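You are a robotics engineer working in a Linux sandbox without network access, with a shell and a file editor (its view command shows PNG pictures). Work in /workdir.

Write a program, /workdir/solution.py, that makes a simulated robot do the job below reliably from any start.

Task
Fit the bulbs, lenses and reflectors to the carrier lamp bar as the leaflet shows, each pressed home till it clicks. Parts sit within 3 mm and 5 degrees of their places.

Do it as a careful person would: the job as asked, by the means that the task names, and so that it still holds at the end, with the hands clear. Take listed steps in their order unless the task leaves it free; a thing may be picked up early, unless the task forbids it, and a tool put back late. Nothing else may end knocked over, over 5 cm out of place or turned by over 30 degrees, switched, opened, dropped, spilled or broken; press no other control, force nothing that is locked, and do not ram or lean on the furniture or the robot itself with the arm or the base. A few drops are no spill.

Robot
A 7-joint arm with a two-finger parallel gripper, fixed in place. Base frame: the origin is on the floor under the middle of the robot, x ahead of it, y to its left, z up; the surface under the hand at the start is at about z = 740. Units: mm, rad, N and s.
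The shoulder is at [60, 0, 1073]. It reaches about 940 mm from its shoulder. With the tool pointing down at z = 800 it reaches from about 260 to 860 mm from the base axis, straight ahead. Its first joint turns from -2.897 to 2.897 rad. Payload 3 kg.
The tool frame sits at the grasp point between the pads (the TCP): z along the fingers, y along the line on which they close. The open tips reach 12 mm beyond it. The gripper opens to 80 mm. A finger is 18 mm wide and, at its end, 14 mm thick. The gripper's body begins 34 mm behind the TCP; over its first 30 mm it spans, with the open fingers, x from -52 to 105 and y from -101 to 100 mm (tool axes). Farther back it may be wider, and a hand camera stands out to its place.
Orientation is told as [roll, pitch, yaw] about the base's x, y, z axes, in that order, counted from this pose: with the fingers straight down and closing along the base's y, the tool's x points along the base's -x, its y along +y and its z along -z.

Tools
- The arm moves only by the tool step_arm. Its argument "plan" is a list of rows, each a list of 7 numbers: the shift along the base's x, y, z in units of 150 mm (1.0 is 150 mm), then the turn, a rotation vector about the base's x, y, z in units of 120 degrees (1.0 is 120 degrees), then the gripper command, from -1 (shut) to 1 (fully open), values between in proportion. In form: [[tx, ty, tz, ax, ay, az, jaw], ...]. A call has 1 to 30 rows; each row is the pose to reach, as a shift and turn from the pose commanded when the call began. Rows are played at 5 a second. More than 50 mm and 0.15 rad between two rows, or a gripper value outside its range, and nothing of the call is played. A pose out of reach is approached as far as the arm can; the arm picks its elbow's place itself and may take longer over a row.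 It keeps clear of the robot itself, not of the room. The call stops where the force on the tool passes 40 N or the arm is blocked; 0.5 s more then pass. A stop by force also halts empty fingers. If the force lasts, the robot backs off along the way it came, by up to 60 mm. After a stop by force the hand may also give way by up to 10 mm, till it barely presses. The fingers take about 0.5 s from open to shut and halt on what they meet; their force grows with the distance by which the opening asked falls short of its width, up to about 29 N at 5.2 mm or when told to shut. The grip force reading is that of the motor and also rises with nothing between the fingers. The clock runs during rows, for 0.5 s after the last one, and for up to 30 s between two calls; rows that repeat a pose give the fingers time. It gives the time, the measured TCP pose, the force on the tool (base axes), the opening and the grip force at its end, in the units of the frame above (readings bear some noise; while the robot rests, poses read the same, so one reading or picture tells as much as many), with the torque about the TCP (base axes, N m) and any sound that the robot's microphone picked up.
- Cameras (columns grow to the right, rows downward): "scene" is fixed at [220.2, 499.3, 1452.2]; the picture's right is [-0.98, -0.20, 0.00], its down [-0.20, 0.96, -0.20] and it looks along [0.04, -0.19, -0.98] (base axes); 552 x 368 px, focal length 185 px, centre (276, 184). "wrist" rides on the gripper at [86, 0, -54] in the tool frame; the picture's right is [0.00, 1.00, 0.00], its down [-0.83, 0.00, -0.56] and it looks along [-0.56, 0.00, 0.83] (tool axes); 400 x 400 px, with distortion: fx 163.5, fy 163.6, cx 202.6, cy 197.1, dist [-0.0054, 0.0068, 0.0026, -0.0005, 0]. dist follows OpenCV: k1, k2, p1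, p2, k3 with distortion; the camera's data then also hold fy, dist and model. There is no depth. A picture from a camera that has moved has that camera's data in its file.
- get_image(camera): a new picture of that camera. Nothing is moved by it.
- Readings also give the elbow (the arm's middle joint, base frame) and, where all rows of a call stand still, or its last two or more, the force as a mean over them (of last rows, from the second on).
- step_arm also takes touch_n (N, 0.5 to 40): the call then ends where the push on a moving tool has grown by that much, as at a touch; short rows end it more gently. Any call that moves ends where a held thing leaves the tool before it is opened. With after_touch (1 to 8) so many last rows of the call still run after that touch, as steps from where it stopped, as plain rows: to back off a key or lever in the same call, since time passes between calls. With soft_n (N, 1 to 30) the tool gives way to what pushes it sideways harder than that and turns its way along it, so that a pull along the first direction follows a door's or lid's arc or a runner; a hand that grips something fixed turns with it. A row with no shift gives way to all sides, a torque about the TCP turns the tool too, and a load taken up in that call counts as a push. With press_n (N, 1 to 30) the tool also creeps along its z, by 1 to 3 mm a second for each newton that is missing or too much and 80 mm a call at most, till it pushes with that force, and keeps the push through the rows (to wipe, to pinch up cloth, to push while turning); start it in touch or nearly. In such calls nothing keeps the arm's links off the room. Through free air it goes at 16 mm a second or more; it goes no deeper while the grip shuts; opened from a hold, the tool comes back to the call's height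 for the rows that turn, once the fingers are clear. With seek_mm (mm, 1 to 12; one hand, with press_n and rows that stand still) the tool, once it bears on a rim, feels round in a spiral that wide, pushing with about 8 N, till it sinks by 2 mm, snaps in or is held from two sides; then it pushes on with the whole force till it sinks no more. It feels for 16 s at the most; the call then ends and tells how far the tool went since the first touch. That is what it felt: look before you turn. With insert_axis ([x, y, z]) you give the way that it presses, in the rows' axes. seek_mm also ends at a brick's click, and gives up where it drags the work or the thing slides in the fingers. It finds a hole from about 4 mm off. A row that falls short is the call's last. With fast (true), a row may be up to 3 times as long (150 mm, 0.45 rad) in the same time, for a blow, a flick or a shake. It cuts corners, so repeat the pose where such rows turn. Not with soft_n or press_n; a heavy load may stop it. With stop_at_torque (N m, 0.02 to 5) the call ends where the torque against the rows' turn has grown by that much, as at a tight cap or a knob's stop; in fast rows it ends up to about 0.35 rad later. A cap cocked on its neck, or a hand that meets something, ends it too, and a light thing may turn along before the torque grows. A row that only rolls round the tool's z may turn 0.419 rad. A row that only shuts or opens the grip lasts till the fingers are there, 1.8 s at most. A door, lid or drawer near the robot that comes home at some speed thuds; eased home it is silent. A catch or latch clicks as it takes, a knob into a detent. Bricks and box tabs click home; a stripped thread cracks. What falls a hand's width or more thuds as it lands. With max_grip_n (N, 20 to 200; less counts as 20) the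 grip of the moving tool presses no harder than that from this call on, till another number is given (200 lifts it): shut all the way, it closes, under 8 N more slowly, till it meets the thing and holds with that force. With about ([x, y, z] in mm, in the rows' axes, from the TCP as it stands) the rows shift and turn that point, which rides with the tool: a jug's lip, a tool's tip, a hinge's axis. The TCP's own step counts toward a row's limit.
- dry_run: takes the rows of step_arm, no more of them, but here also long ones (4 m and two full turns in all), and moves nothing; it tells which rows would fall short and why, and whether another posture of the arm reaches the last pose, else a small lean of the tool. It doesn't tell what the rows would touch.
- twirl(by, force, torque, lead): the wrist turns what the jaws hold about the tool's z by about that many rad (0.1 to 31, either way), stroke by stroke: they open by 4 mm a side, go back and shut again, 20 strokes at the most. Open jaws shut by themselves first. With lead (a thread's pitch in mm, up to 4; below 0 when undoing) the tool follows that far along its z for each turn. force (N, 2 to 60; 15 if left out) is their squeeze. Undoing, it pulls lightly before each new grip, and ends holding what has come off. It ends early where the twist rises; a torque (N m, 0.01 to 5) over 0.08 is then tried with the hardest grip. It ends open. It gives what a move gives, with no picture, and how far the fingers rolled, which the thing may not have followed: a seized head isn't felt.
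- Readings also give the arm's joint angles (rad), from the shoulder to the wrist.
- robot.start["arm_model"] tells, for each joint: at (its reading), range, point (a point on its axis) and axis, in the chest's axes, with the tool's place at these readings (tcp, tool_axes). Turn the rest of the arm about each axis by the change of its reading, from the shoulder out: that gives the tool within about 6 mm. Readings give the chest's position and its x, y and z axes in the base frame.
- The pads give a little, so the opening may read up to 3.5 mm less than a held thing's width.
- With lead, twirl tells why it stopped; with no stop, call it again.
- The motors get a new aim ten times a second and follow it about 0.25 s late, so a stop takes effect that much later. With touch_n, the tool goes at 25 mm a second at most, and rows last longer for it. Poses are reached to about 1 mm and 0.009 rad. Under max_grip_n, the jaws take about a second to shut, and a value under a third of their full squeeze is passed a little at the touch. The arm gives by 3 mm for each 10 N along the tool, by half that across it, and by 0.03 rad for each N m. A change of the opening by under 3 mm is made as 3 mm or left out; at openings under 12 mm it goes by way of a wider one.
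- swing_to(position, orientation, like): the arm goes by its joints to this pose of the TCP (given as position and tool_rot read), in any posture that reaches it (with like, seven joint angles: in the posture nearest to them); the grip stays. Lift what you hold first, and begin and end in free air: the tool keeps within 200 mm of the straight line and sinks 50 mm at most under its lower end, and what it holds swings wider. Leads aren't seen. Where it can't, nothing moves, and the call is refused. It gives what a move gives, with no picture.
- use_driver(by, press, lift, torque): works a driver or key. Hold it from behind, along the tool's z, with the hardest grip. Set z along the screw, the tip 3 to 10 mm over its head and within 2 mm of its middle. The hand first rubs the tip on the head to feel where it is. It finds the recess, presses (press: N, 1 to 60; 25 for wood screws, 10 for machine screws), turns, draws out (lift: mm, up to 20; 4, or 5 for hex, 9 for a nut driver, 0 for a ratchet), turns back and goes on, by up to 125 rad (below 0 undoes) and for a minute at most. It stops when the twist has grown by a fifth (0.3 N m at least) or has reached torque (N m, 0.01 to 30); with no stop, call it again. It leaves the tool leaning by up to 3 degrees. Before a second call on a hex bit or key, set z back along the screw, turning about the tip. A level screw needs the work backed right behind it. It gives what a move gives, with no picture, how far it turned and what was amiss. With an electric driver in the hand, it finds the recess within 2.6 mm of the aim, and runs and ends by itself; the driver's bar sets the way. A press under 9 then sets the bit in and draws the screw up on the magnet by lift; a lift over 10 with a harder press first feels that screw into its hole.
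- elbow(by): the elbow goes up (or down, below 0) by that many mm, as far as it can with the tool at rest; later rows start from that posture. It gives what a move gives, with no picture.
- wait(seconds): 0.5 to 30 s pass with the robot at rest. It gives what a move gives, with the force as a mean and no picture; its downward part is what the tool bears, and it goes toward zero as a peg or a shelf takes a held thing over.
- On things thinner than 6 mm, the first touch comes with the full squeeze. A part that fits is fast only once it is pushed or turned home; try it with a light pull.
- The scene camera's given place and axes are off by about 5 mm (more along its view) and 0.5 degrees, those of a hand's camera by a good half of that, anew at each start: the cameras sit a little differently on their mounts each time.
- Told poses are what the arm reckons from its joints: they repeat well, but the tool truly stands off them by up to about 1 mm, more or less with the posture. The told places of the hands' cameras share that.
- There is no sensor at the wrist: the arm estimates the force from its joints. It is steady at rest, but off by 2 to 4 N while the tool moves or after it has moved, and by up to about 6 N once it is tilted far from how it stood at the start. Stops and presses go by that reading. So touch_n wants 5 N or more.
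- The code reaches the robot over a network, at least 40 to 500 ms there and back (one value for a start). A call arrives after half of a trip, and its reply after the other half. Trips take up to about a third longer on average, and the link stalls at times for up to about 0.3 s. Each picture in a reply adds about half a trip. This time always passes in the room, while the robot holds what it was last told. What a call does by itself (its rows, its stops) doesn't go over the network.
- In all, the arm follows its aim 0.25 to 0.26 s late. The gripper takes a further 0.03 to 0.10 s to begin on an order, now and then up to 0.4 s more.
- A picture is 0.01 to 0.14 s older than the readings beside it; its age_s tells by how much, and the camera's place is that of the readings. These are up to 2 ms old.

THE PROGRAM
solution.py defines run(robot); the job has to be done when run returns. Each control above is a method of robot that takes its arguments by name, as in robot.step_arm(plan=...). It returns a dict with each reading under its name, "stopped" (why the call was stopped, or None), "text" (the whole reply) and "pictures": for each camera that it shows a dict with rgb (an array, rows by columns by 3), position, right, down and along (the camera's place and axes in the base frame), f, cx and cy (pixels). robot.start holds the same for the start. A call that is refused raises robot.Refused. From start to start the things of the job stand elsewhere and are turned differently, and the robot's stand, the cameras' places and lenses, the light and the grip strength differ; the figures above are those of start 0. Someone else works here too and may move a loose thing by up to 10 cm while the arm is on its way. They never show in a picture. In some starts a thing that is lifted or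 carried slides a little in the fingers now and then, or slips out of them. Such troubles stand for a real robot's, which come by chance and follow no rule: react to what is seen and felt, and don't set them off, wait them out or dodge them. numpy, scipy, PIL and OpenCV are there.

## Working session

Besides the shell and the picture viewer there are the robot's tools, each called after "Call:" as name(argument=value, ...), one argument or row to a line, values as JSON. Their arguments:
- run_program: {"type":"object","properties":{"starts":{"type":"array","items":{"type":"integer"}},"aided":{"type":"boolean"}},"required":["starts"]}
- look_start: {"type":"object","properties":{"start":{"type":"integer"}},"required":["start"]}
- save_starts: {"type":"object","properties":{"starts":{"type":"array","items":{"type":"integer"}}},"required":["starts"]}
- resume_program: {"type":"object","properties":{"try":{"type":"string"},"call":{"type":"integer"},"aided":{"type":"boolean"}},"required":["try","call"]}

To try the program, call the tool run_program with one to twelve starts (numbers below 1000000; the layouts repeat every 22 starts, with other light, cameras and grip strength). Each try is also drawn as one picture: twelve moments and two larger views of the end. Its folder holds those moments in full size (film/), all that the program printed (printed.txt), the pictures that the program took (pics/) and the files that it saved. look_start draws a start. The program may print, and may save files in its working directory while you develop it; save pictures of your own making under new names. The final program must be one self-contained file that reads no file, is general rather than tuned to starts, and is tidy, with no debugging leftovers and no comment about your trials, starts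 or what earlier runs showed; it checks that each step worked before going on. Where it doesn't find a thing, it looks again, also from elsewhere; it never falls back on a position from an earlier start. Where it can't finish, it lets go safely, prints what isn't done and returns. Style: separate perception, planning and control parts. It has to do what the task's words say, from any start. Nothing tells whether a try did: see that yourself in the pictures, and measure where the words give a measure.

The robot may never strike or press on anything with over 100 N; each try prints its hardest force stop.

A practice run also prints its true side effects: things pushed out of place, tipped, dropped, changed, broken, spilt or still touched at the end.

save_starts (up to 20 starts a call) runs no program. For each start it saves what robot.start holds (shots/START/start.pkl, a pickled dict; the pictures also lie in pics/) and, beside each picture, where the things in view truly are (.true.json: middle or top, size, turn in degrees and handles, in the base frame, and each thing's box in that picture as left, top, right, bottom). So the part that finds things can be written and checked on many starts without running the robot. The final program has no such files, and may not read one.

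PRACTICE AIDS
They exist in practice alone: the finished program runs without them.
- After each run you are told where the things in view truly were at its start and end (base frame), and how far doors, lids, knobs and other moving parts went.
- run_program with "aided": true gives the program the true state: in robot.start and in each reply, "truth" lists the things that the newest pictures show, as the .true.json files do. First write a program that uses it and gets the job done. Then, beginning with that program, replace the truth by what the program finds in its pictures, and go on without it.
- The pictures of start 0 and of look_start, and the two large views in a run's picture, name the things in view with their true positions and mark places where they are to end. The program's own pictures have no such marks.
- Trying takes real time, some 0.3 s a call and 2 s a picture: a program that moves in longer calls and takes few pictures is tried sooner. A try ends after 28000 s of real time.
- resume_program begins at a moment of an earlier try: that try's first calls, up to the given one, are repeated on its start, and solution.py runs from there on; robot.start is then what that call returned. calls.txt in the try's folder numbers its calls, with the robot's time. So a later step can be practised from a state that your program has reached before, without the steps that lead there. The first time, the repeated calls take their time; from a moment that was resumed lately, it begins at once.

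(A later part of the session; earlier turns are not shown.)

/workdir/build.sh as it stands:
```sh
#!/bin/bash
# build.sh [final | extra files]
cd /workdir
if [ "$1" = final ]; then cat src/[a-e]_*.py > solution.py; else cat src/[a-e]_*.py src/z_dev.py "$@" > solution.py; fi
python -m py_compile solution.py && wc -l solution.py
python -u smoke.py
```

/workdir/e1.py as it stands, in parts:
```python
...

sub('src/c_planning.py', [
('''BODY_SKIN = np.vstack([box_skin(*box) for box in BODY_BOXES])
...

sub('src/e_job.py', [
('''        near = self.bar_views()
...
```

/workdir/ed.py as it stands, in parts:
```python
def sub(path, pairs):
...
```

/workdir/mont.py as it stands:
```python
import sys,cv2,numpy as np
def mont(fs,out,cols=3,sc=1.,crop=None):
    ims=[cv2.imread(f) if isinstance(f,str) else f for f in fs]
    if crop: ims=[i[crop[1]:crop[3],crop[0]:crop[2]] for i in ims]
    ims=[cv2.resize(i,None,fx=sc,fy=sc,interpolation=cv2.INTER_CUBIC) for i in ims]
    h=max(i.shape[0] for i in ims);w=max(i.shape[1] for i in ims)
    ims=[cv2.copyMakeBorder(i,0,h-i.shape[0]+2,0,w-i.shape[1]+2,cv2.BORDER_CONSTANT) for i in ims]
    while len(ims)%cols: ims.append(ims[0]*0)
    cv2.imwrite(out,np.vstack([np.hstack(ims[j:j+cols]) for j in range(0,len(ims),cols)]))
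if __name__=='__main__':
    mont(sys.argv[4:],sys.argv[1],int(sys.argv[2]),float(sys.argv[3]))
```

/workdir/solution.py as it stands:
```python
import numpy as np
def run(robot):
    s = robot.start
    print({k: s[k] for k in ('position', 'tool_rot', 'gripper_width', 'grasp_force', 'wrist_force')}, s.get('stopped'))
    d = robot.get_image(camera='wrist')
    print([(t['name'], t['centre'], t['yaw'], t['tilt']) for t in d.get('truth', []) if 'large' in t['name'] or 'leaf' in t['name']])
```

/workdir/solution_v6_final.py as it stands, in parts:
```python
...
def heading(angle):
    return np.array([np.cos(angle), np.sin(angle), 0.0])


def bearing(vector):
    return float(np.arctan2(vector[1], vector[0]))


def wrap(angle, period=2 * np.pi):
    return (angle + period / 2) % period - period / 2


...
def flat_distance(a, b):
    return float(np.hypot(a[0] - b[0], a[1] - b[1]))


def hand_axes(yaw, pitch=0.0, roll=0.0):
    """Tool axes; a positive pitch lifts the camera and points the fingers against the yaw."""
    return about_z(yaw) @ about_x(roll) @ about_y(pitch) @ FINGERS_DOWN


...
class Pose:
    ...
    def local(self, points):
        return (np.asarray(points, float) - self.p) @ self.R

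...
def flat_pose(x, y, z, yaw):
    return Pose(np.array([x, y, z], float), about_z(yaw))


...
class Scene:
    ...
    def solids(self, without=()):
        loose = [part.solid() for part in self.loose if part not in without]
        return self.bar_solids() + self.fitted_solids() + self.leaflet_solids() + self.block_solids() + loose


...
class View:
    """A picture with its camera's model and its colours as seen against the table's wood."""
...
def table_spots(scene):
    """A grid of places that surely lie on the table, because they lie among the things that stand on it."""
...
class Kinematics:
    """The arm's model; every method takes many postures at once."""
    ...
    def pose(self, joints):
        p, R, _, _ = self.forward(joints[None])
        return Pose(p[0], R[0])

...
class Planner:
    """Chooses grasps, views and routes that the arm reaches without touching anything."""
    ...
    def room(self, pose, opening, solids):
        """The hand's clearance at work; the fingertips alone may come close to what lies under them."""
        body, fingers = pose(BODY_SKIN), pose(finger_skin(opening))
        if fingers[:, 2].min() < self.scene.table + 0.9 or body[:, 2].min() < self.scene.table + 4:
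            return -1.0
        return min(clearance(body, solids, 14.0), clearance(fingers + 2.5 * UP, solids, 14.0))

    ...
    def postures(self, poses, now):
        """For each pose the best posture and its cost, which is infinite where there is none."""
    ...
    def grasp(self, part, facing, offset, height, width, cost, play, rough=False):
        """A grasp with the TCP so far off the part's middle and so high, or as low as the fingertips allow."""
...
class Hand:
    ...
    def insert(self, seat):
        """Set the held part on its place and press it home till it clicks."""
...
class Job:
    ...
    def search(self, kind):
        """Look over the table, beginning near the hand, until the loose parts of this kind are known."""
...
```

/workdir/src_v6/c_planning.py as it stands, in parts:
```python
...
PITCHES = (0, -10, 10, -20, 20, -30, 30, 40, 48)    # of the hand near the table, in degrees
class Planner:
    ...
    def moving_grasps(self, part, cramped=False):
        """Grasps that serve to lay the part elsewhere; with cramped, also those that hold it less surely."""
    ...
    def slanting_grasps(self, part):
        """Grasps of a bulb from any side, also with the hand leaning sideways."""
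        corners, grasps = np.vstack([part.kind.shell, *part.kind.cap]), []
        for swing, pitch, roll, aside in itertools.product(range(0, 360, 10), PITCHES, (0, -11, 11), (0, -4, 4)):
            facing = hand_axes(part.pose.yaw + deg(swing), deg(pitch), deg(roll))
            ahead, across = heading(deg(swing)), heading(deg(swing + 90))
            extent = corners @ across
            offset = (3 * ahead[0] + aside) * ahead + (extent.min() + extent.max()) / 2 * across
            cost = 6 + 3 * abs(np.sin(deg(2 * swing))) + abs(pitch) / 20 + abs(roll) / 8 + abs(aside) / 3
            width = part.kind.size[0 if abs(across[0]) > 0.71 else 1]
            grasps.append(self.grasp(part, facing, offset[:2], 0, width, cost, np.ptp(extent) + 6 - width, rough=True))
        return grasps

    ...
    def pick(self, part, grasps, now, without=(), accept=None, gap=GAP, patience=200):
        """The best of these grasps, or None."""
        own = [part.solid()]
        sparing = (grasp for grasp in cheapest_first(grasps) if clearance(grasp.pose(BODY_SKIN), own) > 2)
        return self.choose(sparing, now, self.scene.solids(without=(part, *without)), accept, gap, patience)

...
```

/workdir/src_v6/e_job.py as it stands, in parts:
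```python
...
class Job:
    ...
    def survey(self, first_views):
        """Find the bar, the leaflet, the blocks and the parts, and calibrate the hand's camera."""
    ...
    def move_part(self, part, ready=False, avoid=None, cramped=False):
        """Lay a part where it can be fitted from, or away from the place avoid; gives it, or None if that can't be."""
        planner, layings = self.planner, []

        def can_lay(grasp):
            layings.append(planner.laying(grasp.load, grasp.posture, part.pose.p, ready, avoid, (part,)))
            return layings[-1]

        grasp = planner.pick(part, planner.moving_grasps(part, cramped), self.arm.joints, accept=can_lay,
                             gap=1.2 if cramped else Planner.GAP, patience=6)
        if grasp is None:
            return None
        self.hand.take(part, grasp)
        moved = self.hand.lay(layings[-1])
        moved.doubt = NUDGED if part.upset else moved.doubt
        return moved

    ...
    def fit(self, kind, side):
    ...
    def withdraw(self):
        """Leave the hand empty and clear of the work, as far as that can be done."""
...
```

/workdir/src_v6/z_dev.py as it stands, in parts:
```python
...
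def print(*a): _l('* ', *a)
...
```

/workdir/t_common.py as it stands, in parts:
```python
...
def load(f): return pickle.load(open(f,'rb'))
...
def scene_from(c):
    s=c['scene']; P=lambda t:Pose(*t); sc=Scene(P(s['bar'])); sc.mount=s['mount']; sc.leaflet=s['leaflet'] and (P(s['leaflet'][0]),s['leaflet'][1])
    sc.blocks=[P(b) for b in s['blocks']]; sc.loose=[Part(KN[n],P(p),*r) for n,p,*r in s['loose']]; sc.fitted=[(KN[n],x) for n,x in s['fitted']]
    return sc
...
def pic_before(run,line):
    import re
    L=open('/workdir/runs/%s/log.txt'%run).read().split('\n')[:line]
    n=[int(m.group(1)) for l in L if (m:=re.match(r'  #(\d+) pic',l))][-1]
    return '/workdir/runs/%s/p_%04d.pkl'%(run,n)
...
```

Call:
resume_program(
  try="036_start166",
  call=106,
  aided=true,
)

```text
start 166: the program ran to its end; ended at 184 s after 1 calls; force stops 0; side effects: none; picture: runs/037_start166/film.png
truly, at the start (base frame, mm): carrier lamp bar middle [554.0, 412.0, 759.0], turned -45.0 degrees; small bulb middle [434.0, 666.0, 747.0], turned -116.0 degrees; large bulb middle [616.0, 69.0, 749.0], turned -57.0 degrees; amber bulb middle [534.0, 588.0, 749.0], turned -165.0 degrees; small bulb middle [463.0, 209.0, 747.0], turned -27.0 degrees; large bulb middle [790.0, 452.0, 749.0], turned 75.0 degrees; amber bulb middle [407.0, 279.0, 749.0], turned 23.0 degrees; round reflector middle [200.0, 455.0, 746.0], turned 63.0 degrees; red lens middle [258.0, 550.0, 765.0], turned 30.0 degrees; amber lens middle [246.0, 715.0, 765.0], turned -113.0 degrees; round reflector middle [718.0, 65.0, 746.0], turned -36.0 degrees; red lens middle [902.0, 177.0, 765.0], turned 29.0 degrees; amber lens middle [663.0, 157.0, 765.0], turned -37.0 degrees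; bulb block middle [391.0, 391.0, 747.0], turned -45.0 degrees; bulb block middle [532.0, 250.0, 747.0], turned -45.0 degrees
truly, at the end (base frame, mm): carrier lamp bar middle [554.0, 412.0, 759.0], turned -45.0 degrees; small bulb middle [434.0, 666.0, 747.0], turned -116.0 degrees; amber bulb middle [373.0, 593.0, 789.0], turned -108.0 degrees; small bulb middle [463.0, 209.0, 747.0], turned -27.0 degrees; large bulb middle [790.0, 452.0, 749.0], turned 75.0 degrees; amber bulb middle [407.0, 279.0, 749.0], turned 23.0 degrees; round reflector middle [200.0, 455.0, 746.0], turned 63.0 degrees; red lens middle [258.0, 550.0, 765.0], turned 30.0 degrees; amber lens middle [246.0, 715.0, 765.0], turned -113.0 degrees; round reflector middle [718.0, 65.0, 746.0], turned -36.0 degrees; leaflet middle [652.0, 668.0, 873.0], turned -44.0 degrees; bulb block middle [532.0, 250.0, 747.0], turned -45.0 degrees; bulb block middle [391.0, 391.0, 747.0], turned -45.0 degrees
{'position': [789.1, 452.8, 763.7], 'tool_rot': [-0.223, -0.513, 1.616], 'gripper_width': 43.0, 'grasp_force': 0.0, 'wrist_force': [-1.3, -0.5, 0.5]} None
[('large bulb', [616.0, 69.0, 749.0], -57.0, 91), ('large bulb', [790.0, 452.0, 749.0], 75.0, 91), ('leaflet', [652.0, 668.0, 873.0], -44.0, 0)]
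```

Call:
resume_program(
  try="036_start166",
  call=107,
  aided=true,
)

```text
start 166: the program ran to its end; ended at 186 s after 1 calls; force stops 0; side effects: lb stop1 is still touched; picture: runs/038_start166/film.png
truly, at the start (base frame, mm): carrier lamp bar middle [554.0, 412.0, 759.0], turned -45.0 degrees; small bulb middle [434.0, 666.0, 747.0], turned -116.0 degrees; large bulb middle [616.0, 69.0, 749.0], turned -57.0 degrees; amber bulb middle [534.0, 588.0, 749.0], turned -165.0 degrees; small bulb middle [463.0, 209.0, 747.0], turned -27.0 degrees; large bulb middle [790.0, 452.0, 749.0], turned 75.0 degrees; amber bulb middle [407.0, 279.0, 749.0], turned 23.0 degrees; round reflector middle [200.0, 455.0, 746.0], turned 63.0 degrees; red lens middle [258.0, 550.0, 765.0], turned 30.0 degrees; amber lens middle [246.0, 715.0, 765.0], turned -113.0 degrees; round reflector middle [718.0, 65.0, 746.0], turned -36.0 degrees; red lens middle [902.0, 177.0, 765.0], turned 29.0 degrees; amber lens middle [663.0, 157.0, 765.0], turned -37.0 degrees; bulb block middle [391.0, 391.0, 747.0], turned -45.0 degrees; bulb block middle [532.0, 250.0, 747.0], turned -45.0 degrees
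truly, at the end (base frame, mm): carrier lamp bar middle [554.0, 412.0, 759.0], turned -45.0 degrees; small bulb middle [434.0, 666.0, 747.0], turned -116.0 degrees; amber bulb middle [373.0, 593.0, 789.0], turned -108.0 degrees; small bulb middle [463.0, 209.0, 747.0], turned -27.0 degrees; large bulb middle [795.0, 451.0, 750.0], turned 64.0 degrees; amber bulb middle [407.0, 279.0, 749.0], turned 23.0 degrees; round reflector middle [200.0, 455.0, 746.0], turned 63.0 degrees; red lens middle [258.0, 550.0, 765.0], turned 30.0 degrees; amber lens middle [246.0, 715.0, 765.0], turned -113.0 degrees; round reflector middle [718.0, 65.0, 746.0], turned -36.0 degrees; leaflet middle [652.0, 668.0, 873.0], turned -44.0 degrees; bulb block middle [532.0, 250.0, 747.0], turned -45.0 degrees; bulb block middle [391.0, 391.0, 747.0], turned -45.0 degrees
{'position': [789.0, 452.8, 763.8], 'tool_rot': [-0.223, -0.513, 1.616], 'gripper_width': 29.7, 'grasp_force': 28.6, 'wrist_force': [-1.6, -0.8, 0.4]} None
[('large bulb', [795.0, 451.0, 750.0], 64.0, 90), ('leaflet', [652.0, 668.0, 873.0], -44.0, 0)]
```

Call:
resume_program(
  try="036_start166",
  call=108,
  aided=true,
)

```text
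start 166: the program ran to its end; ended at 188 s after 1 calls; force stops 0; side effects: lb stop1 is still touched; picture: runs/039_start166/film.png
truly, at the start (base frame, mm): carrier lamp bar middle [554.0, 412.0, 759.0], turned -45.0 degrees; small bulb middle [434.0, 666.0, 747.0], turned -116.0 degrees; large bulb middle [616.0, 69.0, 749.0], turned -57.0 degrees; amber bulb middle [534.0, 588.0, 749.0], turned -165.0 degrees; small bulb middle [463.0, 209.0, 747.0], turned -27.0 degrees; large bulb middle [790.0, 452.0, 749.0], turned 75.0 degrees; amber bulb middle [407.0, 279.0, 749.0], turned 23.0 degrees; round reflector middle [200.0, 455.0, 746.0], turned 63.0 degrees; red lens middle [258.0, 550.0, 765.0], turned 30.0 degrees; amber lens middle [246.0, 715.0, 765.0], turned -113.0 degrees; round reflector middle [718.0, 65.0, 746.0], turned -36.0 degrees; red lens middle [902.0, 177.0, 765.0], turned 29.0 degrees; amber lens middle [663.0, 157.0, 765.0], turned -37.0 degrees; bulb block middle [391.0, 391.0, 747.0], turned -45.0 degrees; bulb block middle [532.0, 250.0, 747.0], turned -45.0 degrees
truly, at the end (base frame, mm): carrier lamp bar middle [554.0, 412.0, 759.0], turned -45.0 degrees; small bulb middle [434.0, 666.0, 747.0], turned -116.0 degrees; large bulb middle [616.0, 69.0, 749.0], turned -57.0 degrees; amber bulb middle [373.0, 593.0, 789.0], turned -108.0 degrees; small bulb middle [463.0, 209.0, 747.0], turned -27.0 degrees; large bulb middle [795.0, 451.0, 843.0], turned 64.0 degrees; amber bulb middle [407.0, 279.0, 749.0], turned 23.0 degrees; round reflector middle [200.0, 455.0, 746.0], turned 63.0 degrees; red lens middle [258.0, 550.0, 765.0], turned 30.0 degrees; amber lens middle [246.0, 715.0, 765.0],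 turned -113.0 degrees; amber lens middle [663.0, 157.0, 765.0], turned -37.0 degrees; leaflet middle [652.0, 668.0, 873.0], turned -44.0 degrees; bulb block middle [532.0, 250.0, 747.0], turned -45.0 degrees; bulb block middle [391.0, 391.0, 747.0], turned -45.0 degrees
{'position': [789.4, 452.0, 857.8], 'tool_rot': [-0.223, -0.513, 1.616], 'gripper_width': 29.7, 'grasp_force': 29.0, 'wrist_force': [-2.0, 0.7, -0.2]} None
[('large bulb', [795.0, 450.0, 843.0], 64.0, 90), ('leaflet', [652.0, 668.0, 873.0], -44.0, 0)]
```

```bash
cd /workdir && cp solution_v6_final.py solution.py && export OMP_NUM_THREADS=1 OPENBLAS_NUM_THREADS=1 && cat t_common.py | head -40; for r in 023_start100 024_start122 030_start144 017_start56; do grep -h "= survey" runs/$r/log.txt | cut -c1-150; grep -n "> take ('large bulb', \[7[89]" -A22 runs/$r/log.txt | grep "by \[0.0, 0.0, 0.0\]" | tail -1 | sed 's/ q \[[^]]*\]//' | cut -c1-120; done; grep -h "> take" runs/0{17,18,20,23,24,29,30,34}*/log.txt | grep bulb | python -c "
import sys,re,collections
c=collections.Counter()
for l in sys.stdin:
    m=re.search(r\"cost ([-\d.]+)\",l); c[int(float(m.group(1))//2*2)]+=1
print(sorted(c.items()))"
```

```text
import glob,pickle,time,json,sys,numpy as np,cv2
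for f in sorted(glob.glob('/workdir/src/[a-e]_*.py')): exec(compile(open(f).read(),f,'exec'))
from mont import mont
def load(f): return pickle.load(open(f,'rb'))
def view(f,m=None):
    c=load(f); v=View(c,Pose(c['p'],c['R']),c['width']); v.truth=c['truth']; v.f=f
    return v if m is None else v.mount(m)
DIRS=[d for d in sorted(glob.glob('/workdir/runs/01[01]_start*')) if glob.glob(d+'/p_*cal.pkl')]
KN={k.name:k for k in KINDS}
def scene_from(c):
    s=c['scene']; P=lambda t:Pose(*t); sc=Scene(P(s['bar'])); sc.mount=s['mount']; sc.leaflet=s['leaflet'] and (P(s['leaflet'][0]),s['leaflet'][1])
    sc.blocks=[P(b) for b in s['blocks']]; sc.loose=[Part(KN[n],P(p),*r) for n,p,*r in s['loose']]; sc.fitted=[(KN[n],x) for n,x in s['fitted']]
    return sc
def pics(run): return sorted(glob.glob('/workdir/runs/%s/p_*.pkl'%run))
def pic_before(run,line):
    import re
    L=open('/workdir/runs/%s/log.txt'%run).read().split('\n')[:line]
    n=[int(m.group(1)) for l in L if (m:=re.match(r'  #(\d+) pic',l))][-1]
    return '/workdir/runs/%s/p_%04d.pkl'%(run,n)
def vs(f):
    c=load(f); sc=scene_from(c); return view(f,sc.mount),sc
def overlay(v,sc=None,parts=()):
    im=np.clip(v.rgb[...,::-1],0,255).astype(np.uint8).copy()
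    for p in list(parts)+(sc.loose if sc else []):
        if (v.camera.local(p.pose.p)[2]>20):
            h=cv2.convexHull(v.project(p.pose(p.kind.shell)).astype(np.float32)); cv2.polylines(im,[(h*16).astype(np.int32)],True,(0,255,0),1,cv2.LINE_AA,4)
    cv2.putText(im,v.f.split('/')[-2][4:]+' '+v.f[-8:-4],(2,12),0,.45,(255,255,0))
    return im
= survey bar [553.1, 411.7, 739.3] -45.0 mount [-0.1, -1.3, -10.2] leaflet [588.0, 601.0, 739.0] 213 blocks 2 [('amber lens', 0.99), ('red lens', 0.97
156-  #109 179s step_ by [0.0, 0.0, 0.0]  p [788.9, 451.6, 762.8] F [-1.0, -1.6, -1.5] w 29.1  
= survey bar [554.3, 411.0, 741.0] -45.2 mount [2.2, -1.6, -8.3] leaflet [589.0, 602.0, 741.0] 213 blocks 2 [('amber lens', 0.99), ('red lens', 0.96),
165-  #116 206s step_ by [0.0, 0.0, 0.0]  p [790.0, 448.8, 768.2] F [-0.3, -1.0, 6.4] w 22.5  
= survey bar [552.6, 413.2, 739.5] -44.9 mount [-1.9, -1.2, -2.5] leaflet [586.0, 604.0, 740.0] 213 blocks 2 [('amber lens', 0.98), ('red lens', 0.96)
156-  #108 171s step_ by [0.0, 0.0, 0.0]  p [788.6, 448.0, 756.9] F [3.0, 1.3, -1.3] w 36.3  
= survey bar [553.7, 412.1, 740.1] -45.1 mount [0.8, 0.3, -2.5] leaflet [587.0, 604.0, 740.0] 213 blocks 2 [('amber lens', 0.99), ('red lens', 0.97), 
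160-  #116 184s step_ by [0.0, 0.0, 0.0]  p [786.9, 446.6, 757.2] F [-0.1, 0.1, -3.5] w 35.9  
[(-2, 124), (0, 642), (2, 82), (4, 42), (6, 3), (8, 1), (10, 1), (12, 2)]
```

Call:
save_starts(
  starts=[166],
)

```text
shots/166: start.pkl, pics/000_scene.true.json, pics/000_wrist.true.json
```

```bash
cd /workdir && export OMP_NUM_THREADS=1 OPENBLAS_NUM_THREADS=1 && cat > t_166.py <<'E'
from t_common import *
st=load('shots/166/start.pkl'); K=Kinematics(st); print('shoulder',K.shoulder.round(),'span',round(K.span))
c=load(pic_before('030_start144',142)); sc=scene_from(c); sc.spots=table_spots(sc); pl=Planner(K,sc); now=np.array(c['joints'])
part=min(sc.loose,key=lambda p:flat_distance(p.pose.p,[790,452]))
sc.leaflet=flat_pose(652,668,740,deg(-44))@flat_pose(0,-92,0,0),213.; print(sc.leaflet[0].p, 'bulb in leaflet',sc.leaflet[0].local([790,452,749.5]).round())
part.pose=flat_pose(790,452,749.5,deg(165)); solids=sc.solids(without=(part,))
corners=np.vstack([part.kind.shell,*part.kind.cap]); G=[];M=[]
for swing,pitch,roll,aside in itertools.product(range(0,360,5),range(-45,50,5),(0,-5,5,-11,11),(0,-4,4)):
    facing=hand_axes(part.pose.yaw+deg(swing),deg(pitch),deg(roll)); ahead,across=heading(deg(swing)),heading(deg(swing+90)); ext=corners@across
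    off=(3*ahead[0]+aside)*ahead+(ext.min()+ext.max())/2*across; width=part.kind.size[0 if abs(across[0])>.71 else 1]
    g=pl.grasp(part,facing,off[:2],0,width,0,np.ptp(ext)+6-width,rough=True); r=pl.room(g.pose,g.opening,solids)
    if r>-12 and r!=-1.0: G.append(g); M.append((swing,pitch,roll,aside,round(r,1)))
print(len(G)); ok=[]
for i in range(0,len(G),200):
    J,C=pl.postures([g.pose for g in G[i:i+200]],now); ok+=list(np.isfinite(C))
M=[m for m,o in zip(M,ok) if o]; print(len(M))
best={}
for m in M:
    k=(m[0],abs(m[2])); 
    if k not in best or m[4]>best[k][4]: best[k]=m
for k in sorted(best):
    if best[k][4]>-3: print(best[k],end=' ')
E
python t_166.py
```

```text
shoulder [  60.   -0. 1073.] span 955
[588.09142992 601.82073837 740.        ] bulb in leaflet [249.  32.  10.]
3719
640
(65, 45, -5, 4, -2.9) (65, 35, -11, 4, -1.8) (70, 45, -5, 4, -2.3) (70, 45, -11, 4, -0.8) (75, 45, 0, 4, -2.8) (75, 45, -5, 4, -1.9) (75, 45, -11, 4, -1.0) (80, 45, 0, 4, -1.9) (80, 40, -5, 4, -1.5) (80, 45, -11, 4, -1.2) (85, 40, 0, 4, -1.2) (85, 40, 5, 4, -0.8) (85, 45, 11, 4, -0.4) (90, 40, 0, 4, -0.6) (90, 40, 5, 4, -0.2) (90, 40, 11, 4, 0.5) (95, 40, 0, 4, 0.1) (95, 40, 5, 4, 0.4) (95, 40, 11, 4, 1.1) (100, 40, 5, 4, 1.4) (100, 40, 11, 4, 2.1) (105, 40, 11, 4, 3.4) (110, 40, 11, 4, 5.0) (245, -35, 11, -4, -1.8) (250, -30, 5, -4, -2.8) (250, -35, 11, -4, -1.1) (255, -30, 5, -4, -2.5) (255, -35, 11, -4, -1.3) (260, -30, 0, -4, -2.7) (260, -30, 5, -4, -1.9) (260, -35, 11, -4, -1.4) (265, -30, 0, -4, -1.6) (265, -30, -5, -4, -2.2) (265, -35, -11, -4, -1.7) (270, -30, -5, -4, 0.2) (270, -35, -11, -4, 0.9) (275, -30, -5, -4, 1.0) (275, -30, -11, -4, 1.9) (280, -25, -11, -4, 3.4) (285, -25, -11, -4, 4.8) (290, -35, -11, -4, 5.4) 
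```

```bash
cd /workdir && export OMP_NUM_THREADS=1 OPENBLAS_NUM_THREADS=1 && cat > /tmp/e.py <<'E'
import sys; sys.path.insert(0,'/workdir')
from ed import sub
sub('src/c_planning.py',[
('''        for swing, pitch, roll, aside in itertools.product(range(0, 360, 10), PITCHES, (0, -11, 11), (0, -4, 4)):
''','''        for swing, pitch, roll, aside in itertools.product(range(0, 360, 5), PITCHES, (0, -5, 5, -11, 11), (0, -4, 4)):
'''),
('cost = 6 + 3 * abs(np.sin(deg(2 * swing))) + abs(pitch) / 20 + abs(roll) / 8 + abs(aside) / 3',
 'cost = 6 + 5 * abs(np.sin(deg(2 * swing))) + abs(pitch) / 20 + (roll / 6) ** 2 + abs(aside) / 3'),
])
sub('src/e_job.py',[('gap=1.2 if cramped else Planner.GAP','gap=0.2 if cramped else Planner.GAP')])
E
python /tmp/e.py; cat > t_166b.py <<'E'
from t_common import *
st=load('shots/166/start.pkl'); K=Kinematics(st)
for run,line in (('030_start144',142),('023_start100',140),('024_start122',150),('017_start56',146)):
    c=load(pic_before(run,line)); sc=scene_from(c); sc.spots=table_spots(sc); pl=Planner(K,sc); now=np.array(c['joints'])
    part=min(sc.loose,key=lambda p:flat_distance(p.pose.p,[790,452]))
    for y in (None,151,166):
        if y: part.pose=flat_pose(*part.pose.p,deg(y))
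        t=time.time(); g=pl.pick(part,pl.moving_grasps(part,True),now,gap=.2); R=g and g.pose.R
        print(run,round(np.degrees(part.pose.yaw)),g and ('cost %.1f skew %.0f roll %.0f pitch %.0f z %.1f room %.1f'%(g.cost,np.degrees(wrap(bearing(R[:,1])-part.pose.yaw,np.pi)),np.degrees(np.arcsin(R[2,1])),np.degrees(np.arcsin(R[2,0])),g.pose.p[2],pl.room(g.pose,g.opening,sc.solids((part,))))),'%.1fs'%(time.time()-t))
E
python t_166b.py
```

```text
030_start144 -26 cost 18.0 skew 30 roll -11 pitch -20 z 762.2 room 0.6 6.7s
030_start144 151 None 7.1s
030_start144 166 None 7.1s
023_start100 156 cost 14.0 skew 15 roll -5 pitch -30 z 758.6 room 0.6 3.4s
023_start100 151 cost 14.7 skew 20 roll -5 pitch -30 z 758.6 room 0.7 4.4s
023_start100 166 cost 12.4 skew 5 roll -5 pitch -30 z 758.6 room 0.7 2.7s
024_start122 -27 cost 16.8 skew 30 roll 5 pitch 48 z 760.3 room 0.6 5.9s
024_start122 151 None 6.9s
024_start122 166 None 7.0s
017_start56 156 cost 9.4 skew 0 roll 0 pitch 48 z 756.0 room 0.8 1.3s
017_start56 151 cost 12.2 skew 5 roll 0 pitch 40 z 756.2 room 0.4 2.4s
017_start56 166 cost 8.8 skew 0 roll 0 pitch 40 z 756.2 room 2.3 1.5s
```

```bash
cd /workdir && export OMP_NUM_THREADS=1 OPENBLAS_NUM_THREADS=1 && cat > t_166b.py <<'E'
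from t_common import *
st=load('shots/166/start.pkl'); K=Kinematics(st)
for run,line,P in (('030_start144',142,(789.5,452.9,749,166)),('023_start100',140,(789.1,450.3,748.8,151)),('024_start122',150,(790.8,451.2,750.5,167)),('017_start56',146,(789.7,449.7,749.6,146))):
    c=load(pic_before(run,line)); sc=scene_from(c); sc.spots=table_spots(sc); pl=Planner(K,sc); now=np.array(c['joints'])
    part=min(sc.loose,key=lambda p:flat_distance(p.pose.p,[790,452]))
    part.pose=flat_pose(*P[:3],deg(P[3])); print(run,sc.leaflet[0].local([790,452,749]).round(1),round(sc.leaflet[1],1),round(np.degrees(sc.leaflet[0].yaw),1))
    for gap in (1.2,.2,-.9):
        t=time.time(); g=pl.pick(part,pl.moving_grasps(part,True),now,gap=gap); R=g and g.pose.R
        print('  ',gap,g and ('cost %.1f true skew %.0f roll %.0f pitch %.0f z %.1f room %.1f'%(g.cost,np.degrees(wrap(bearing(R[:,1])-deg(165),np.pi)),np.degrees(np.arcsin(R[2,1])),np.degrees(np.arcsin(R[2,0])),g.pose.p[2],pl.room(g.pose,g.opening,sc.solids((part,))))),'%.1fs'%(time.time()-t))
E
python t_166b.py; grep -n "def spot_leaflet" -A32 src/b_perception.py
```

```text
030_start144 [252.4  30.8   9.5] 213.0 -43.6
   1.2 cost 8.9 true skew 1 roll 0 pitch 40 z 755.6 room 1.7 1.6s
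   0.2 cost 8.9 true skew 1 roll 0 pitch 40 z 755.6 room 1.7 1.5s
   -0.9 cost 8.0 true skew 1 roll 0 pitch 40 z 755.6 room -0.8 1.3s
023_start100 [248.4  32.    9.7] 213.0 -43.7
   1.2 cost 15.8 true skew 11 roll 5 pitch 40 z 758.8 room 1.3 5.5s
   0.2 cost 14.7 true skew 6 roll -5 pitch -30 z 758.6 room 0.8 4.3s
   -0.9 cost 12.1 true skew 11 roll 0 pitch 48 z 756.8 room -0.6 2.2s
024_start122 [248.5  32.6   8. ] 213.0 -44.1
   1.2 cost 12.2 true skew 7 roll -5 pitch -30 z 760.3 room 1.8 3.1s
   0.2 cost 12.1 true skew 2 roll 5 pitch 40 z 760.5 room 0.4 2.6s
   -0.9 cost 9.1 true skew 2 roll 0 pitch 40 z 757.1 room 0.2 1.6s
017_start56 [251.6  31.2   8.9] 213.5 -43.8
   1.2 cost 11.4 true skew 6 roll 0 pitch 48 z 756.0 room 1.6 2.3s
   0.2 cost 10.2 true skew 6 roll 0 pitch 48 z 756.0 room 0.8 1.8s
   -0.9 cost 10.2 true skew 6 roll 0 pitch 48 z 756.0 room 0.8 1.6s
662:def spot_leaflet(views, scene):
663-    """The leaflet's front edge, where a wide white sheet meets the wood: (pose, half width) or None."""
664-    border = []
665-    for view in views:
666-        white = (view.share["white"] > 0.5) & view.free & ~view.showing(scene.bar_solids(), 6.0)
667-        sheet = cv2.morphologyEx(white.astype(np.uint8), cv2.MORPH_CLOSE, np.ones((5, 5), np.uint8))
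668-        sheet = cv2.morphologyEx(sheet, cv2.MORPH_OPEN, np.ones((7, 7), np.uint8))
669-        _, labels, stats, _ = cv2.connectedComponentsWithStats(sheet)
670-        sheet *= stats[labels, cv2.CC_STAT_AREA] > 1200     # a bulb is smaller
671-        wood = cv2.dilate(((view.share["wood"] > 0.5) & view.free).astype(np.uint8), np.ones((7, 7), np.uint8))
672-        rows, columns = np.nonzero((sheet > cv2.erode(sheet, np.ones((3, 3), np.uint8))) & (wood > 0))
673-        if len(rows):
674-            border.append(view.on_plane(np.c_[columns, rows], scene.table))
675-    if not border:
676-        return None
677-    away = bearing(scene.bar.R[:, 1] * np.sign(scene.bar.R[:, 1] @ scene.bar.p)) - np.pi / 2
678-    frame = flat_pose(*scene.bar.p, away)
679-    points = np.vstack(border)
680-    x, y, _ = frame.local(points).T
681-    points = points[(abs(x) < 520) & (y > BAR_HALF[1]) & (y < 480)]
682-    best = np.zeros(0, bool), None
683-    for yaw in away + deg(np.arange(-40, 40.1, 1.0)):
684-        depth = flat_pose(*frame.p, yaw).local(points)[:, 1]
685-        for level in np.arange(0, 500, 4.0):
686-            on_line = abs(depth - level) < 4
687-            if on_line.sum() > best[0].sum():
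688-                best = on_line, yaw
689-    if best[0].sum() < 60:
690-        return None
691-    x, y, _ = flat_pose(*frame.p, best[1]).local(points[best[0]]).T
692-    slope, level = np.polyfit(x, y, 1)
693-    edge = flat_pose(*frame.p, best[1]) @ flat_pose(0, level, 0, np.arctan(slope))
694-    # Along that line, the sheet is where its lower margin shows.
```

```bash
cd /workdir && sed -i 's/gap=0.2 if cramped/gap=0.5 if cramped/' src/e_job.py && cat > exp_corner.py <<'E'


def experiment(robot):
    """only the far large bulb"""
    job = Job(robot); job.survey([View(robot.start["pictures"]["scene"]), View(robot.start["pictures"]["wrist"], job.arm.pose, job.arm.width)]); sc = job.scene
    job.ATTEMPTS = 4
    job.search(LARGE_BULB)
    job.current = max([p for p in sc.loose if p.kind is LARGE_BULB], key=lambda p: np.linalg.norm(p.pose.p[:2]))
    try: job.fit(LARGE_BULB, -1)
    except Trouble as e: print('GAVE UP', e); job.withdraw()
E
./build.sh exp_corner.py
```

```text
2248 solution.py
smoke ok: swing_to
```

Call:
run_program(
  starts=[166,100,122,12,34,78],
  aided=true,
)

```text
start 166: the program ran to its end; ended at 168 s after 102 calls; force stops 0; side effects: none; picture: runs/041_start166/film.png
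truly, at the start (base frame, mm): carrier lamp bar middle [554.0, 412.0, 759.0], turned -45.0 degrees; small bulb middle [434.0, 666.0, 747.0], turned -116.0 degrees; large bulb middle [616.0, 69.0, 749.0], turned -57.0 degrees; amber bulb middle [534.0, 588.0, 749.0], turned -165.0 degrees; small bulb middle [463.0, 209.0, 747.0], turned -27.0 degrees; large bulb middle [790.0, 452.0, 749.0], turned 75.0 degrees; amber bulb middle [407.0, 279.0, 749.0], turned 23.0 degrees; round reflector middle [200.0, 455.0, 746.0], turned 63.0 degrees; red lens middle [258.0, 550.0, 765.0], turned 30.0 degrees; amber lens middle [246.0, 715.0, 765.0], turned -113.0 degrees; round reflector middle [718.0, 65.0, 746.0], turned -36.0 degrees; red lens middle [902.0, 177.0, 765.0], turned 29.0 degrees; amber lens middle [663.0, 157.0, 765.0], turned -37.0 degrees; bulb block middle [391.0, 391.0, 747.0], turned -45.0 degrees; bulb block middle [532.0, 250.0, 747.0], turned -45.0 degrees
truly, at the end (base frame, mm): carrier lamp bar middle [554.0, 412.0, 759.0], turned -45.0 degrees; small bulb middle [434.0, 666.0, 747.0], turned -116.0 degrees; large bulb middle [616.0, 69.0, 749.0], turned -57.0 degrees; amber bulb middle [534.0, 588.0, 749.0], turned -165.0 degrees; small bulb middle [463.0, 209.0, 747.0], turned -27.0 degrees; large bulb middle [415.0, 551.0, 789.0], turned -77.0 degrees; amber bulb middle [407.0, 279.0, 749.0], turned 23.0 degrees; round reflector middle [200.0, 455.0, 746.0], turned 63.0 degrees; red lens middle [258.0, 550.0, 765.0], turned 30.0 degrees; amber lens middle [246.0, 715.0, 765.0], turned -113.0 degrees; round reflector middle [718.0, 65.0, 746.0], turned -36.0 degrees; red lens middle [902.0, 177.0, 765.0], turned 29.0 degrees; amber lens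 middle [663.0, 157.0, 765.0], turned -37.0 degrees; leaflet middle [652.0, 668.0, 873.0], turned -44.0 degrees; bulb block middle [532.0, 250.0, 747.0], turned -45.0 degrees; bulb block middle [391.0, 391.0, 747.0], turned -45.0 degrees
1 fitted; calls 102 sim 168 cpu 13

start 100: the program ran to its end; ended at 166 s after 104 calls; force stops 0; side effects: none; picture: runs/041_start100/film.png
truly, at the start (base frame, mm): carrier lamp bar middle [554.0, 412.0, 759.0], turned -45.0 degrees; large bulb middle [616.0, 69.0, 749.0], turned -57.0 degrees; amber bulb middle [534.0, 588.0, 749.0], turned -165.0 degrees; small bulb middle [463.0, 209.0, 747.0], turned -27.0 degrees; large bulb middle [790.0, 452.0, 749.0], turned 75.0 degrees; amber bulb middle [407.0, 279.0, 749.0], turned 23.0 degrees; round reflector middle [200.0, 455.0, 746.0], turned 63.0 degrees; red lens middle [258.0, 550.0, 765.0], turned 30.0 degrees; amber lens middle [246.0, 715.0, 765.0], turned -113.0 degrees; round reflector middle [718.0, 65.0, 746.0], turned -36.0 degrees; red lens middle [902.0, 177.0, 765.0], turned 29.0 degrees; amber lens middle [663.0, 157.0, 765.0], turned -37.0 degrees; bulb block middle [532.0, 250.0, 747.0], turned -45.0 degrees
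truly, at the end (base frame, mm): carrier lamp bar middle [553.0, 412.0, 759.0], turned -45.0 degrees; small bulb middle [434.0, 666.0, 747.0], turned -116.0 degrees; large bulb middle [616.0, 69.0, 749.0], turned -57.0 degrees; amber bulb middle [534.0, 588.0, 749.0], turned -165.0 degrees; small bulb middle [463.0, 209.0, 747.0], turned -27.0 degrees; large bulb middle [415.0, 551.0, 789.0], turned -76.0 degrees; amber bulb middle [407.0, 279.0, 749.0], turned 23.0 degrees; round reflector middle [200.0, 455.0, 746.0], turned 63.0 degrees; red lens middle [258.0, 550.0, 765.0], turned 30.0 degrees; amber lens middle [246.0, 715.0, 765.0], turned -113.0 degrees; round reflector middle [718.0, 65.0, 746.0], turned -36.0 degrees; red lens middle [902.0, 177.0, 765.0], turned 29.0 degrees; amber lens middle [663.0, 157.0, 765.0], turned -37.0 degrees; leaflet middle [652.0, 668.0, 873.0], turned -44.0 degrees; bulb block middle [391.0, 391.0, 747.0], turned -45.0 degrees; bulb block middle [532.0, 250.0, 747.0], turned -45.0 degrees
1 fitted; calls 104 sim 166 cpu 16

start 122: the program ran to its end; ended at 180 s after 106 calls; force stops 0; side effects: none; picture: runs/041_start122/film.png
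truly, at the start (base frame, mm): carrier lamp bar middle [554.0, 412.0, 759.0], turned -45.0 degrees; small bulb middle [434.0, 666.0, 747.0], turned -116.0 degrees; large bulb middle [616.0, 69.0, 749.0], turned -57.0 degrees; amber bulb middle [534.0, 588.0, 749.0], turned -165.0 degrees; small bulb middle [463.0, 209.0, 747.0], turned -27.0 degrees; large bulb middle [790.0, 451.0, 749.0], turned 75.0 degrees; amber bulb middle [407.0, 279.0, 749.0], turned 23.0 degrees; round reflector middle [200.0, 455.0, 746.0], turned 63.0 degrees; red lens middle [258.0, 550.0, 765.0], turned 30.0 degrees; amber lens middle [247.0, 715.0, 765.0], turned -113.0 degrees; round reflector middle [718.0, 65.0, 746.0], turned -36.0 degrees; red lens middle [902.0, 176.0, 765.0], turned 29.0 degrees; amber lens middle [663.0, 157.0, 765.0], turned -37.0 degrees; bulb block middle [532.0, 250.0, 747.0], turned -45.0 degrees; bulb block middle [391.0, 391.0, 747.0], turned -45.0 degrees
truly, at the end (base frame, mm): carrier lamp bar middle [554.0, 412.0, 759.0], turned -45.0 degrees; small bulb middle [434.0, 666.0, 747.0], turned -116.0 degrees; large bulb middle [616.0, 69.0, 749.0], turned -57.0 degrees; amber bulb middle [534.0, 588.0, 749.0], turned -165.0 degrees; small bulb middle [463.0, 209.0, 747.0], turned -27.0 degrees; large bulb middle [415.0, 551.0, 789.0], turned -76.0 degrees; amber bulb middle [407.0, 279.0, 749.0], turned 23.0 degrees; round reflector middle [200.0, 455.0, 746.0], turned 63.0 degrees; red lens middle [258.0, 550.0, 765.0], turned 30.0 degrees; amber lens middle [247.0, 715.0, 765.0], turned -113.0 degrees; round reflector middle [718.0, 65.0, 746.0], turned -36.0 degrees; red lens middle [902.0, 176.0, 765.0], turned 29.0 degrees; amber lens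 middle [663.0, 157.0, 765.0], turned -37.0 degrees; leaflet middle [652.0, 668.0, 873.0], turned -44.0 degrees; bulb block middle [532.0, 250.0, 747.0], turned -45.0 degrees; bulb block middle [391.0, 391.0, 747.0], turned -45.0 degrees
1 fitted; calls 106 sim 179 cpu 15

start 12: the program ran to its end; ended at 154 s after 97 calls; force stops 0; side effects: none; picture: runs/041_start12/film.png
truly, at the start (base frame, mm): carrier lamp bar middle [554.0, 412.0, 759.0], turned -45.0 degrees; small bulb middle [434.0, 666.0, 747.0], turned -116.0 degrees; large bulb middle [616.0, 69.0, 749.0], turned -57.0 degrees; amber bulb middle [534.0, 588.0, 749.0], turned -165.0 degrees; small bulb middle [463.0, 209.0, 747.0], turned -27.0 degrees; large bulb middle [790.0, 452.0, 749.0], turned 75.0 degrees; amber bulb middle [407.0, 279.0, 749.0], turned 23.0 degrees; round reflector middle [200.0, 455.0, 746.0], turned 63.0 degrees; red lens middle [258.0, 550.0, 765.0], turned 30.0 degrees; amber lens middle [246.0, 715.0, 765.0], turned -113.0 degrees; round reflector middle [718.0, 65.0, 746.0], turned -36.0 degrees; red lens middle [902.0, 177.0, 765.0], turned 29.0 degrees; amber lens middle [663.0, 157.0, 765.0], turned -37.0 degrees; bulb block middle [532.0, 250.0, 747.0], turned -45.0 degrees
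truly, at the end (base frame, mm): carrier lamp bar middle [553.0, 412.0, 759.0], turned -45.0 degrees; small bulb middle [434.0, 666.0, 747.0], turned -116.0 degrees; large bulb middle [616.0, 69.0, 749.0], turned -57.0 degrees; amber bulb middle [534.0, 588.0, 749.0], turned -165.0 degrees; small bulb middle [463.0, 209.0, 747.0], turned -27.0 degrees; large bulb middle [415.0, 551.0, 789.0], turned -76.0 degrees; amber bulb middle [407.0, 279.0, 749.0], turned 23.0 degrees; round reflector middle [200.0, 455.0, 746.0], turned 63.0 degrees; red lens middle [258.0, 550.0, 765.0], turned 30.0 degrees; amber lens middle [246.0, 715.0, 765.0], turned -113.0 degrees; round reflector middle [718.0, 65.0, 746.0], turned -36.0 degrees; red lens middle [902.0, 177.0, 765.0], turned 29.0 degrees; amber lens middle [663.0, 157.0, 765.0], turned -37.0 degrees; leaflet middle [652.0, 668.0, 873.0], turned -44.0 degrees; bulb block middle [532.0, 250.0, 747.0], turned -45.0 degrees; bulb block middle [391.0, 391.0, 747.0], turned -45.0 degrees
1 fitted; calls 97 sim 154 cpu 12

start 34: the program ran to its end; ended at 177 s after 103 calls; force stops 0; side effects: none; picture: runs/041_start34/film.png
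truly, at the start (base frame, mm): carrier lamp bar middle [554.0, 412.0, 759.0], turned -45.0 degrees; small bulb middle [434.0, 666.0, 747.0], turned -116.0 degrees; large bulb middle [616.0, 69.0, 749.0], turned -57.0 degrees; amber bulb middle [534.0, 588.0, 749.0], turned -165.0 degrees; small bulb middle [463.0, 209.0, 747.0], turned -27.0 degrees; large bulb middle [790.0, 451.0, 749.0], turned 75.0 degrees; amber bulb middle [407.0, 279.0, 749.0], turned 23.0 degrees; round reflector middle [200.0, 455.0, 746.0], turned 63.0 degrees; red lens middle [258.0, 550.0, 765.0], turned 30.0 degrees; amber lens middle [247.0, 715.0, 765.0], turned -113.0 degrees; round reflector middle [718.0, 65.0, 746.0], turned -36.0 degrees; red lens middle [902.0, 176.0, 765.0], turned 29.0 degrees; amber lens middle [663.0, 157.0, 765.0], turned -37.0 degrees; bulb block middle [391.0, 391.0, 747.0], turned -45.0 degrees; bulb block middle [532.0, 250.0, 747.0], turned -45.0 degrees
truly, at the end (base frame, mm): carrier lamp bar middle [553.0, 411.0, 759.0], turned -45.0 degrees; small bulb middle [434.0, 666.0, 747.0], turned -116.0 degrees; large bulb middle [616.0, 69.0, 749.0], turned -57.0 degrees; amber bulb middle [534.0, 588.0, 749.0], turned -165.0 degrees; small bulb middle [463.0, 209.0, 747.0], turned -27.0 degrees; large bulb middle [413.0, 549.0, 789.0], turned -76.0 degrees; amber bulb middle [407.0, 279.0, 749.0], turned 23.0 degrees; round reflector middle [200.0, 455.0, 746.0], turned 63.0 degrees; red lens middle [258.0, 550.0, 765.0], turned 30.0 degrees; amber lens middle [247.0, 715.0, 765.0], turned -113.0 degrees; round reflector middle [718.0, 65.0, 746.0], turned -36.0 degrees; red lens middle [902.0, 176.0, 765.0], turned 29.0 degrees; amber lens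 middle [663.0, 157.0, 765.0], turned -37.0 degrees; leaflet middle [652.0, 668.0, 873.0], turned -44.0 degrees; bulb block middle [391.0, 391.0, 747.0], turned -45.0 degrees; bulb block middle [532.0, 250.0, 747.0], turned -45.0 degrees
1 fitted; calls 103 sim 177 cpu 13

start 78: the program ran to its end; ended at 264 s after 125 calls; force stops 0; side effects: none; picture: runs/041_start78/film.png
truly, at the start (base frame, mm): carrier lamp bar middle [554.0, 412.0, 759.0], turned -45.0 degrees; small bulb middle [434.0, 666.0, 747.0], turned -116.0 degrees; large bulb middle [616.0, 69.0, 749.0], turned -57.0 degrees; amber bulb middle [534.0, 588.0, 749.0], turned -165.0 degrees; small bulb middle [463.0, 209.0, 747.0], turned -27.0 degrees; amber bulb middle [407.0, 279.0, 749.0], turned 23.0 degrees; round reflector middle [200.0, 455.0, 746.0], turned 63.0 degrees; red lens middle [258.0, 550.0, 765.0], turned 30.0 degrees; amber lens middle [247.0, 715.0, 765.0], turned -113.0 degrees; round reflector middle [718.0, 65.0, 746.0], turned -36.0 degrees; red lens middle [902.0, 176.0, 765.0], turned 29.0 degrees; amber lens middle [663.0, 157.0, 765.0], turned -37.0 degrees; bulb block middle [391.0, 391.0, 747.0], turned -45.0 degrees
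truly, at the end (base frame, mm): carrier lamp bar middle [554.0, 412.0, 759.0], turned -45.0 degrees; small bulb middle [434.0, 666.0, 747.0], turned -116.0 degrees; large bulb middle [616.0, 69.0, 749.0], turned -57.0 degrees; amber bulb middle [534.0, 588.0, 749.0], turned -165.0 degrees; small bulb middle [463.0, 209.0, 747.0], turned -27.0 degrees; large bulb middle [415.0, 551.0, 789.0], turned -77.0 degrees; amber bulb middle [407.0, 279.0, 749.0], turned 23.0 degrees; round reflector middle [200.0, 455.0, 746.0], turned 63.0 degrees; red lens middle [258.0, 550.0, 765.0], turned 30.0 degrees; amber lens middle [247.0, 715.0, 765.0], turned -113.0 degrees; round reflector middle [718.0, 65.0, 746.0], turned -36.0 degrees; red lens middle [902.0, 176.0, 765.0], turned 29.0 degrees; amber lens middle [663.0, 157.0, 765.0], turned -37.0 degrees; leaflet middle [652.0, 668.0, 873.0], turned -44.0 degrees; bulb block middle [391.0, 391.0, 747.0], turned -45.0 degrees; bulb block middle [532.0, 250.0, 747.0], turned -45.0 degrees
1 fitted; calls 125 sim 263 cpu 15
```

```bash
cd /workdir && python summ.py runs/041_*; for d in runs/041_*; do echo $d; grep -h "= inspect True large bulb \[7" $d/log.txt | tail -1 | cut -c1-140; grep "> take ('large bulb', \[7[89]" $d/log.txt | cut -c1-170;  grep -n "> take ('large bulb', \[7[89]" -A24 $d/log.txt | grep -B3 "held lifted" | grep "by \[0.0, 0.0, [1-9]\|held" | sed 's/ q \[[^]]*\]//' | cut -c1-140; done
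```

```text
041_start100 (touch 0.9 tip 0.2)mp| bar [0.5  0.8  0.06] insp 2.4
041_start12 (touch 1.3 tip 1.1)mp| bar [0.8  0.9  0.02] insp 0.9
041_start122 (touch 1.7 tip 1.5)(x54)mp| bar [0.7  0.5  0.11] insp 1.2
041_start166 (touch 1.1 tip 0.7)(x53)mp| bar [0.8  0.9  0.04] insp 1.0
041_start34 (touch 0.9 tip 1.1)msp| bar [1.   0.4  0.37] insp 1.2
041_start78 (touch 1.3 tip 1.1)mmp| bar [0.3  0.1  0.09] insp 1.6
runs/041_start100
= inspect True large bulb [788.7, 450.0, 748.9] q0.92 ('err', [-1.3, -2.0, -0.1], 75, 91)
> take ('large bulb', [788.7, 450.0, 748.9], 150, 'q0.92') ('cost 14.7', [788.5, 447.0, 758.7], 'z', [0.16, 0.48, -0.86], np.float64(43.72623843548597))
77-  #57 96s step_ by [0.0, 0.0, 93.7]  p [788.5, 446.9, 851.9] F [-1.0, -1.4, -1.5] w 36.1  
79-= held lifted large bulb ([-1.5, -2.2, 0.8], 'world', [2.4, 1.3, 0.2], 'tilt', 91)
runs/041_start12
= inspect True large bulb [790.2, 452.2, 749.8] q0.93 ('err', [0.2, 0.2, 0.8], 88, 91)
> take ('large bulb', [790.2, 452.2, 749.8], 163, 'q0.93') ('cost 8.5', [788.8, 447.4, 756.3], 'z', [0.14, 0.48, -0.87], 45)
72-  #52 85s step_ by [0.0, 0.0, 109.4]  p [788.2, 447.3, 865.7] F [0.7, -0.8, -1.7] w 36.0  
74-= held lifted large bulb ([0.7, -0.6, 0.4], 'world', [0.5, -0.5, -0.7], 'tilt', 91)
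runs/041_start122
= inspect True large bulb [790.7, 451.3, 750.2] q0.91 ('err', [0.7, 0.3, 1.2], -88, 91)
> take ('large bulb', [790.7, 451.3, 750.2], 167, 'q0.91') ('cost 12.0', [789.7, 447.4, 760.2], 'z', [0.21, 0.61, -0.76], np.float64(44.0))
81-  #59 102s step_ by [0.0, 0.0, 101.7]  p [789.6, 447.7, 861.8] F [1.6, -0.4, 0.7] w 36.2  
83-= held lifted large bulb ([-1.0, 0.4, 0.9], 'world', [0.5, -0.3, -1.3], 'tilt', 91)
runs/041_start166
= inspect True large bulb [790.2, 451.8, 749.4] q0.92 ('err', [0.2, -0.2, 0.4], 89, 91)
> take ('large bulb', [790.2, 451.8, 749.4], 164, 'q0.92') ('cost 8.4', [788.8, 447.0, 755.9], 'z', [0.13, 0.48, -0.87], 45)
79-  #57 97s step_ by [0.0, 0.0, 109.4]  p [788.6, 447.3, 865.3] F [-1.0, -0.9, 0.9] w 36.4  
81-= held lifted large bulb ([0.6, -0.0, 0.6], 'world', [-0.0, -0.2, -0.8], 'tilt', 91)
runs/041_start34
= inspect True large bulb [790.5, 452.1, 749.8] q0.91 ('err', [0.5, 1.1, 0.8], -89, 91)
> take ('large bulb', [790.5, 452.1, 749.8], 166, 'q0.91') ('cost 11.5', [789.5, 448.2, 759.6], 'z', [0.2, 0.47, -0.86], np.float64(44.0))
76-  #56 97s step_ by [0.0, 0.0, 101.5]  p [790.0, 448.0, 862.3] F [0.5, -0.2, 0.1] w 36.1  
78-= held lifted large bulb ([1.5, -0.1, 0.5], 'world', [-0.0, -1.1, -1.2], 'tilt', 91)
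runs/041_start78
= inspect True large bulb [790.2, 449.4, 749.8] q0.87 ('err', [0.2, -1.6, 0.8], 73, 91)
> take ('large bulb', [790.2, 449.4, 749.8], 148, 'q0.87') ('cost 11.4', [787.6, 445.2, 756.2], 'z', [0.09, 0.74, -0.67], 45)
74-  #54 117s step_ by [0.0, 0.0, 93.6]  p [788.2, 445.5, 849.8] F [1.6, -0.3, -0.6] w 35.8  
76-= held lifted large bulb ([0.1, -0.9, 1.3], 'world', [-0.8, 1.2, -0.8], 'tilt', 91)
```

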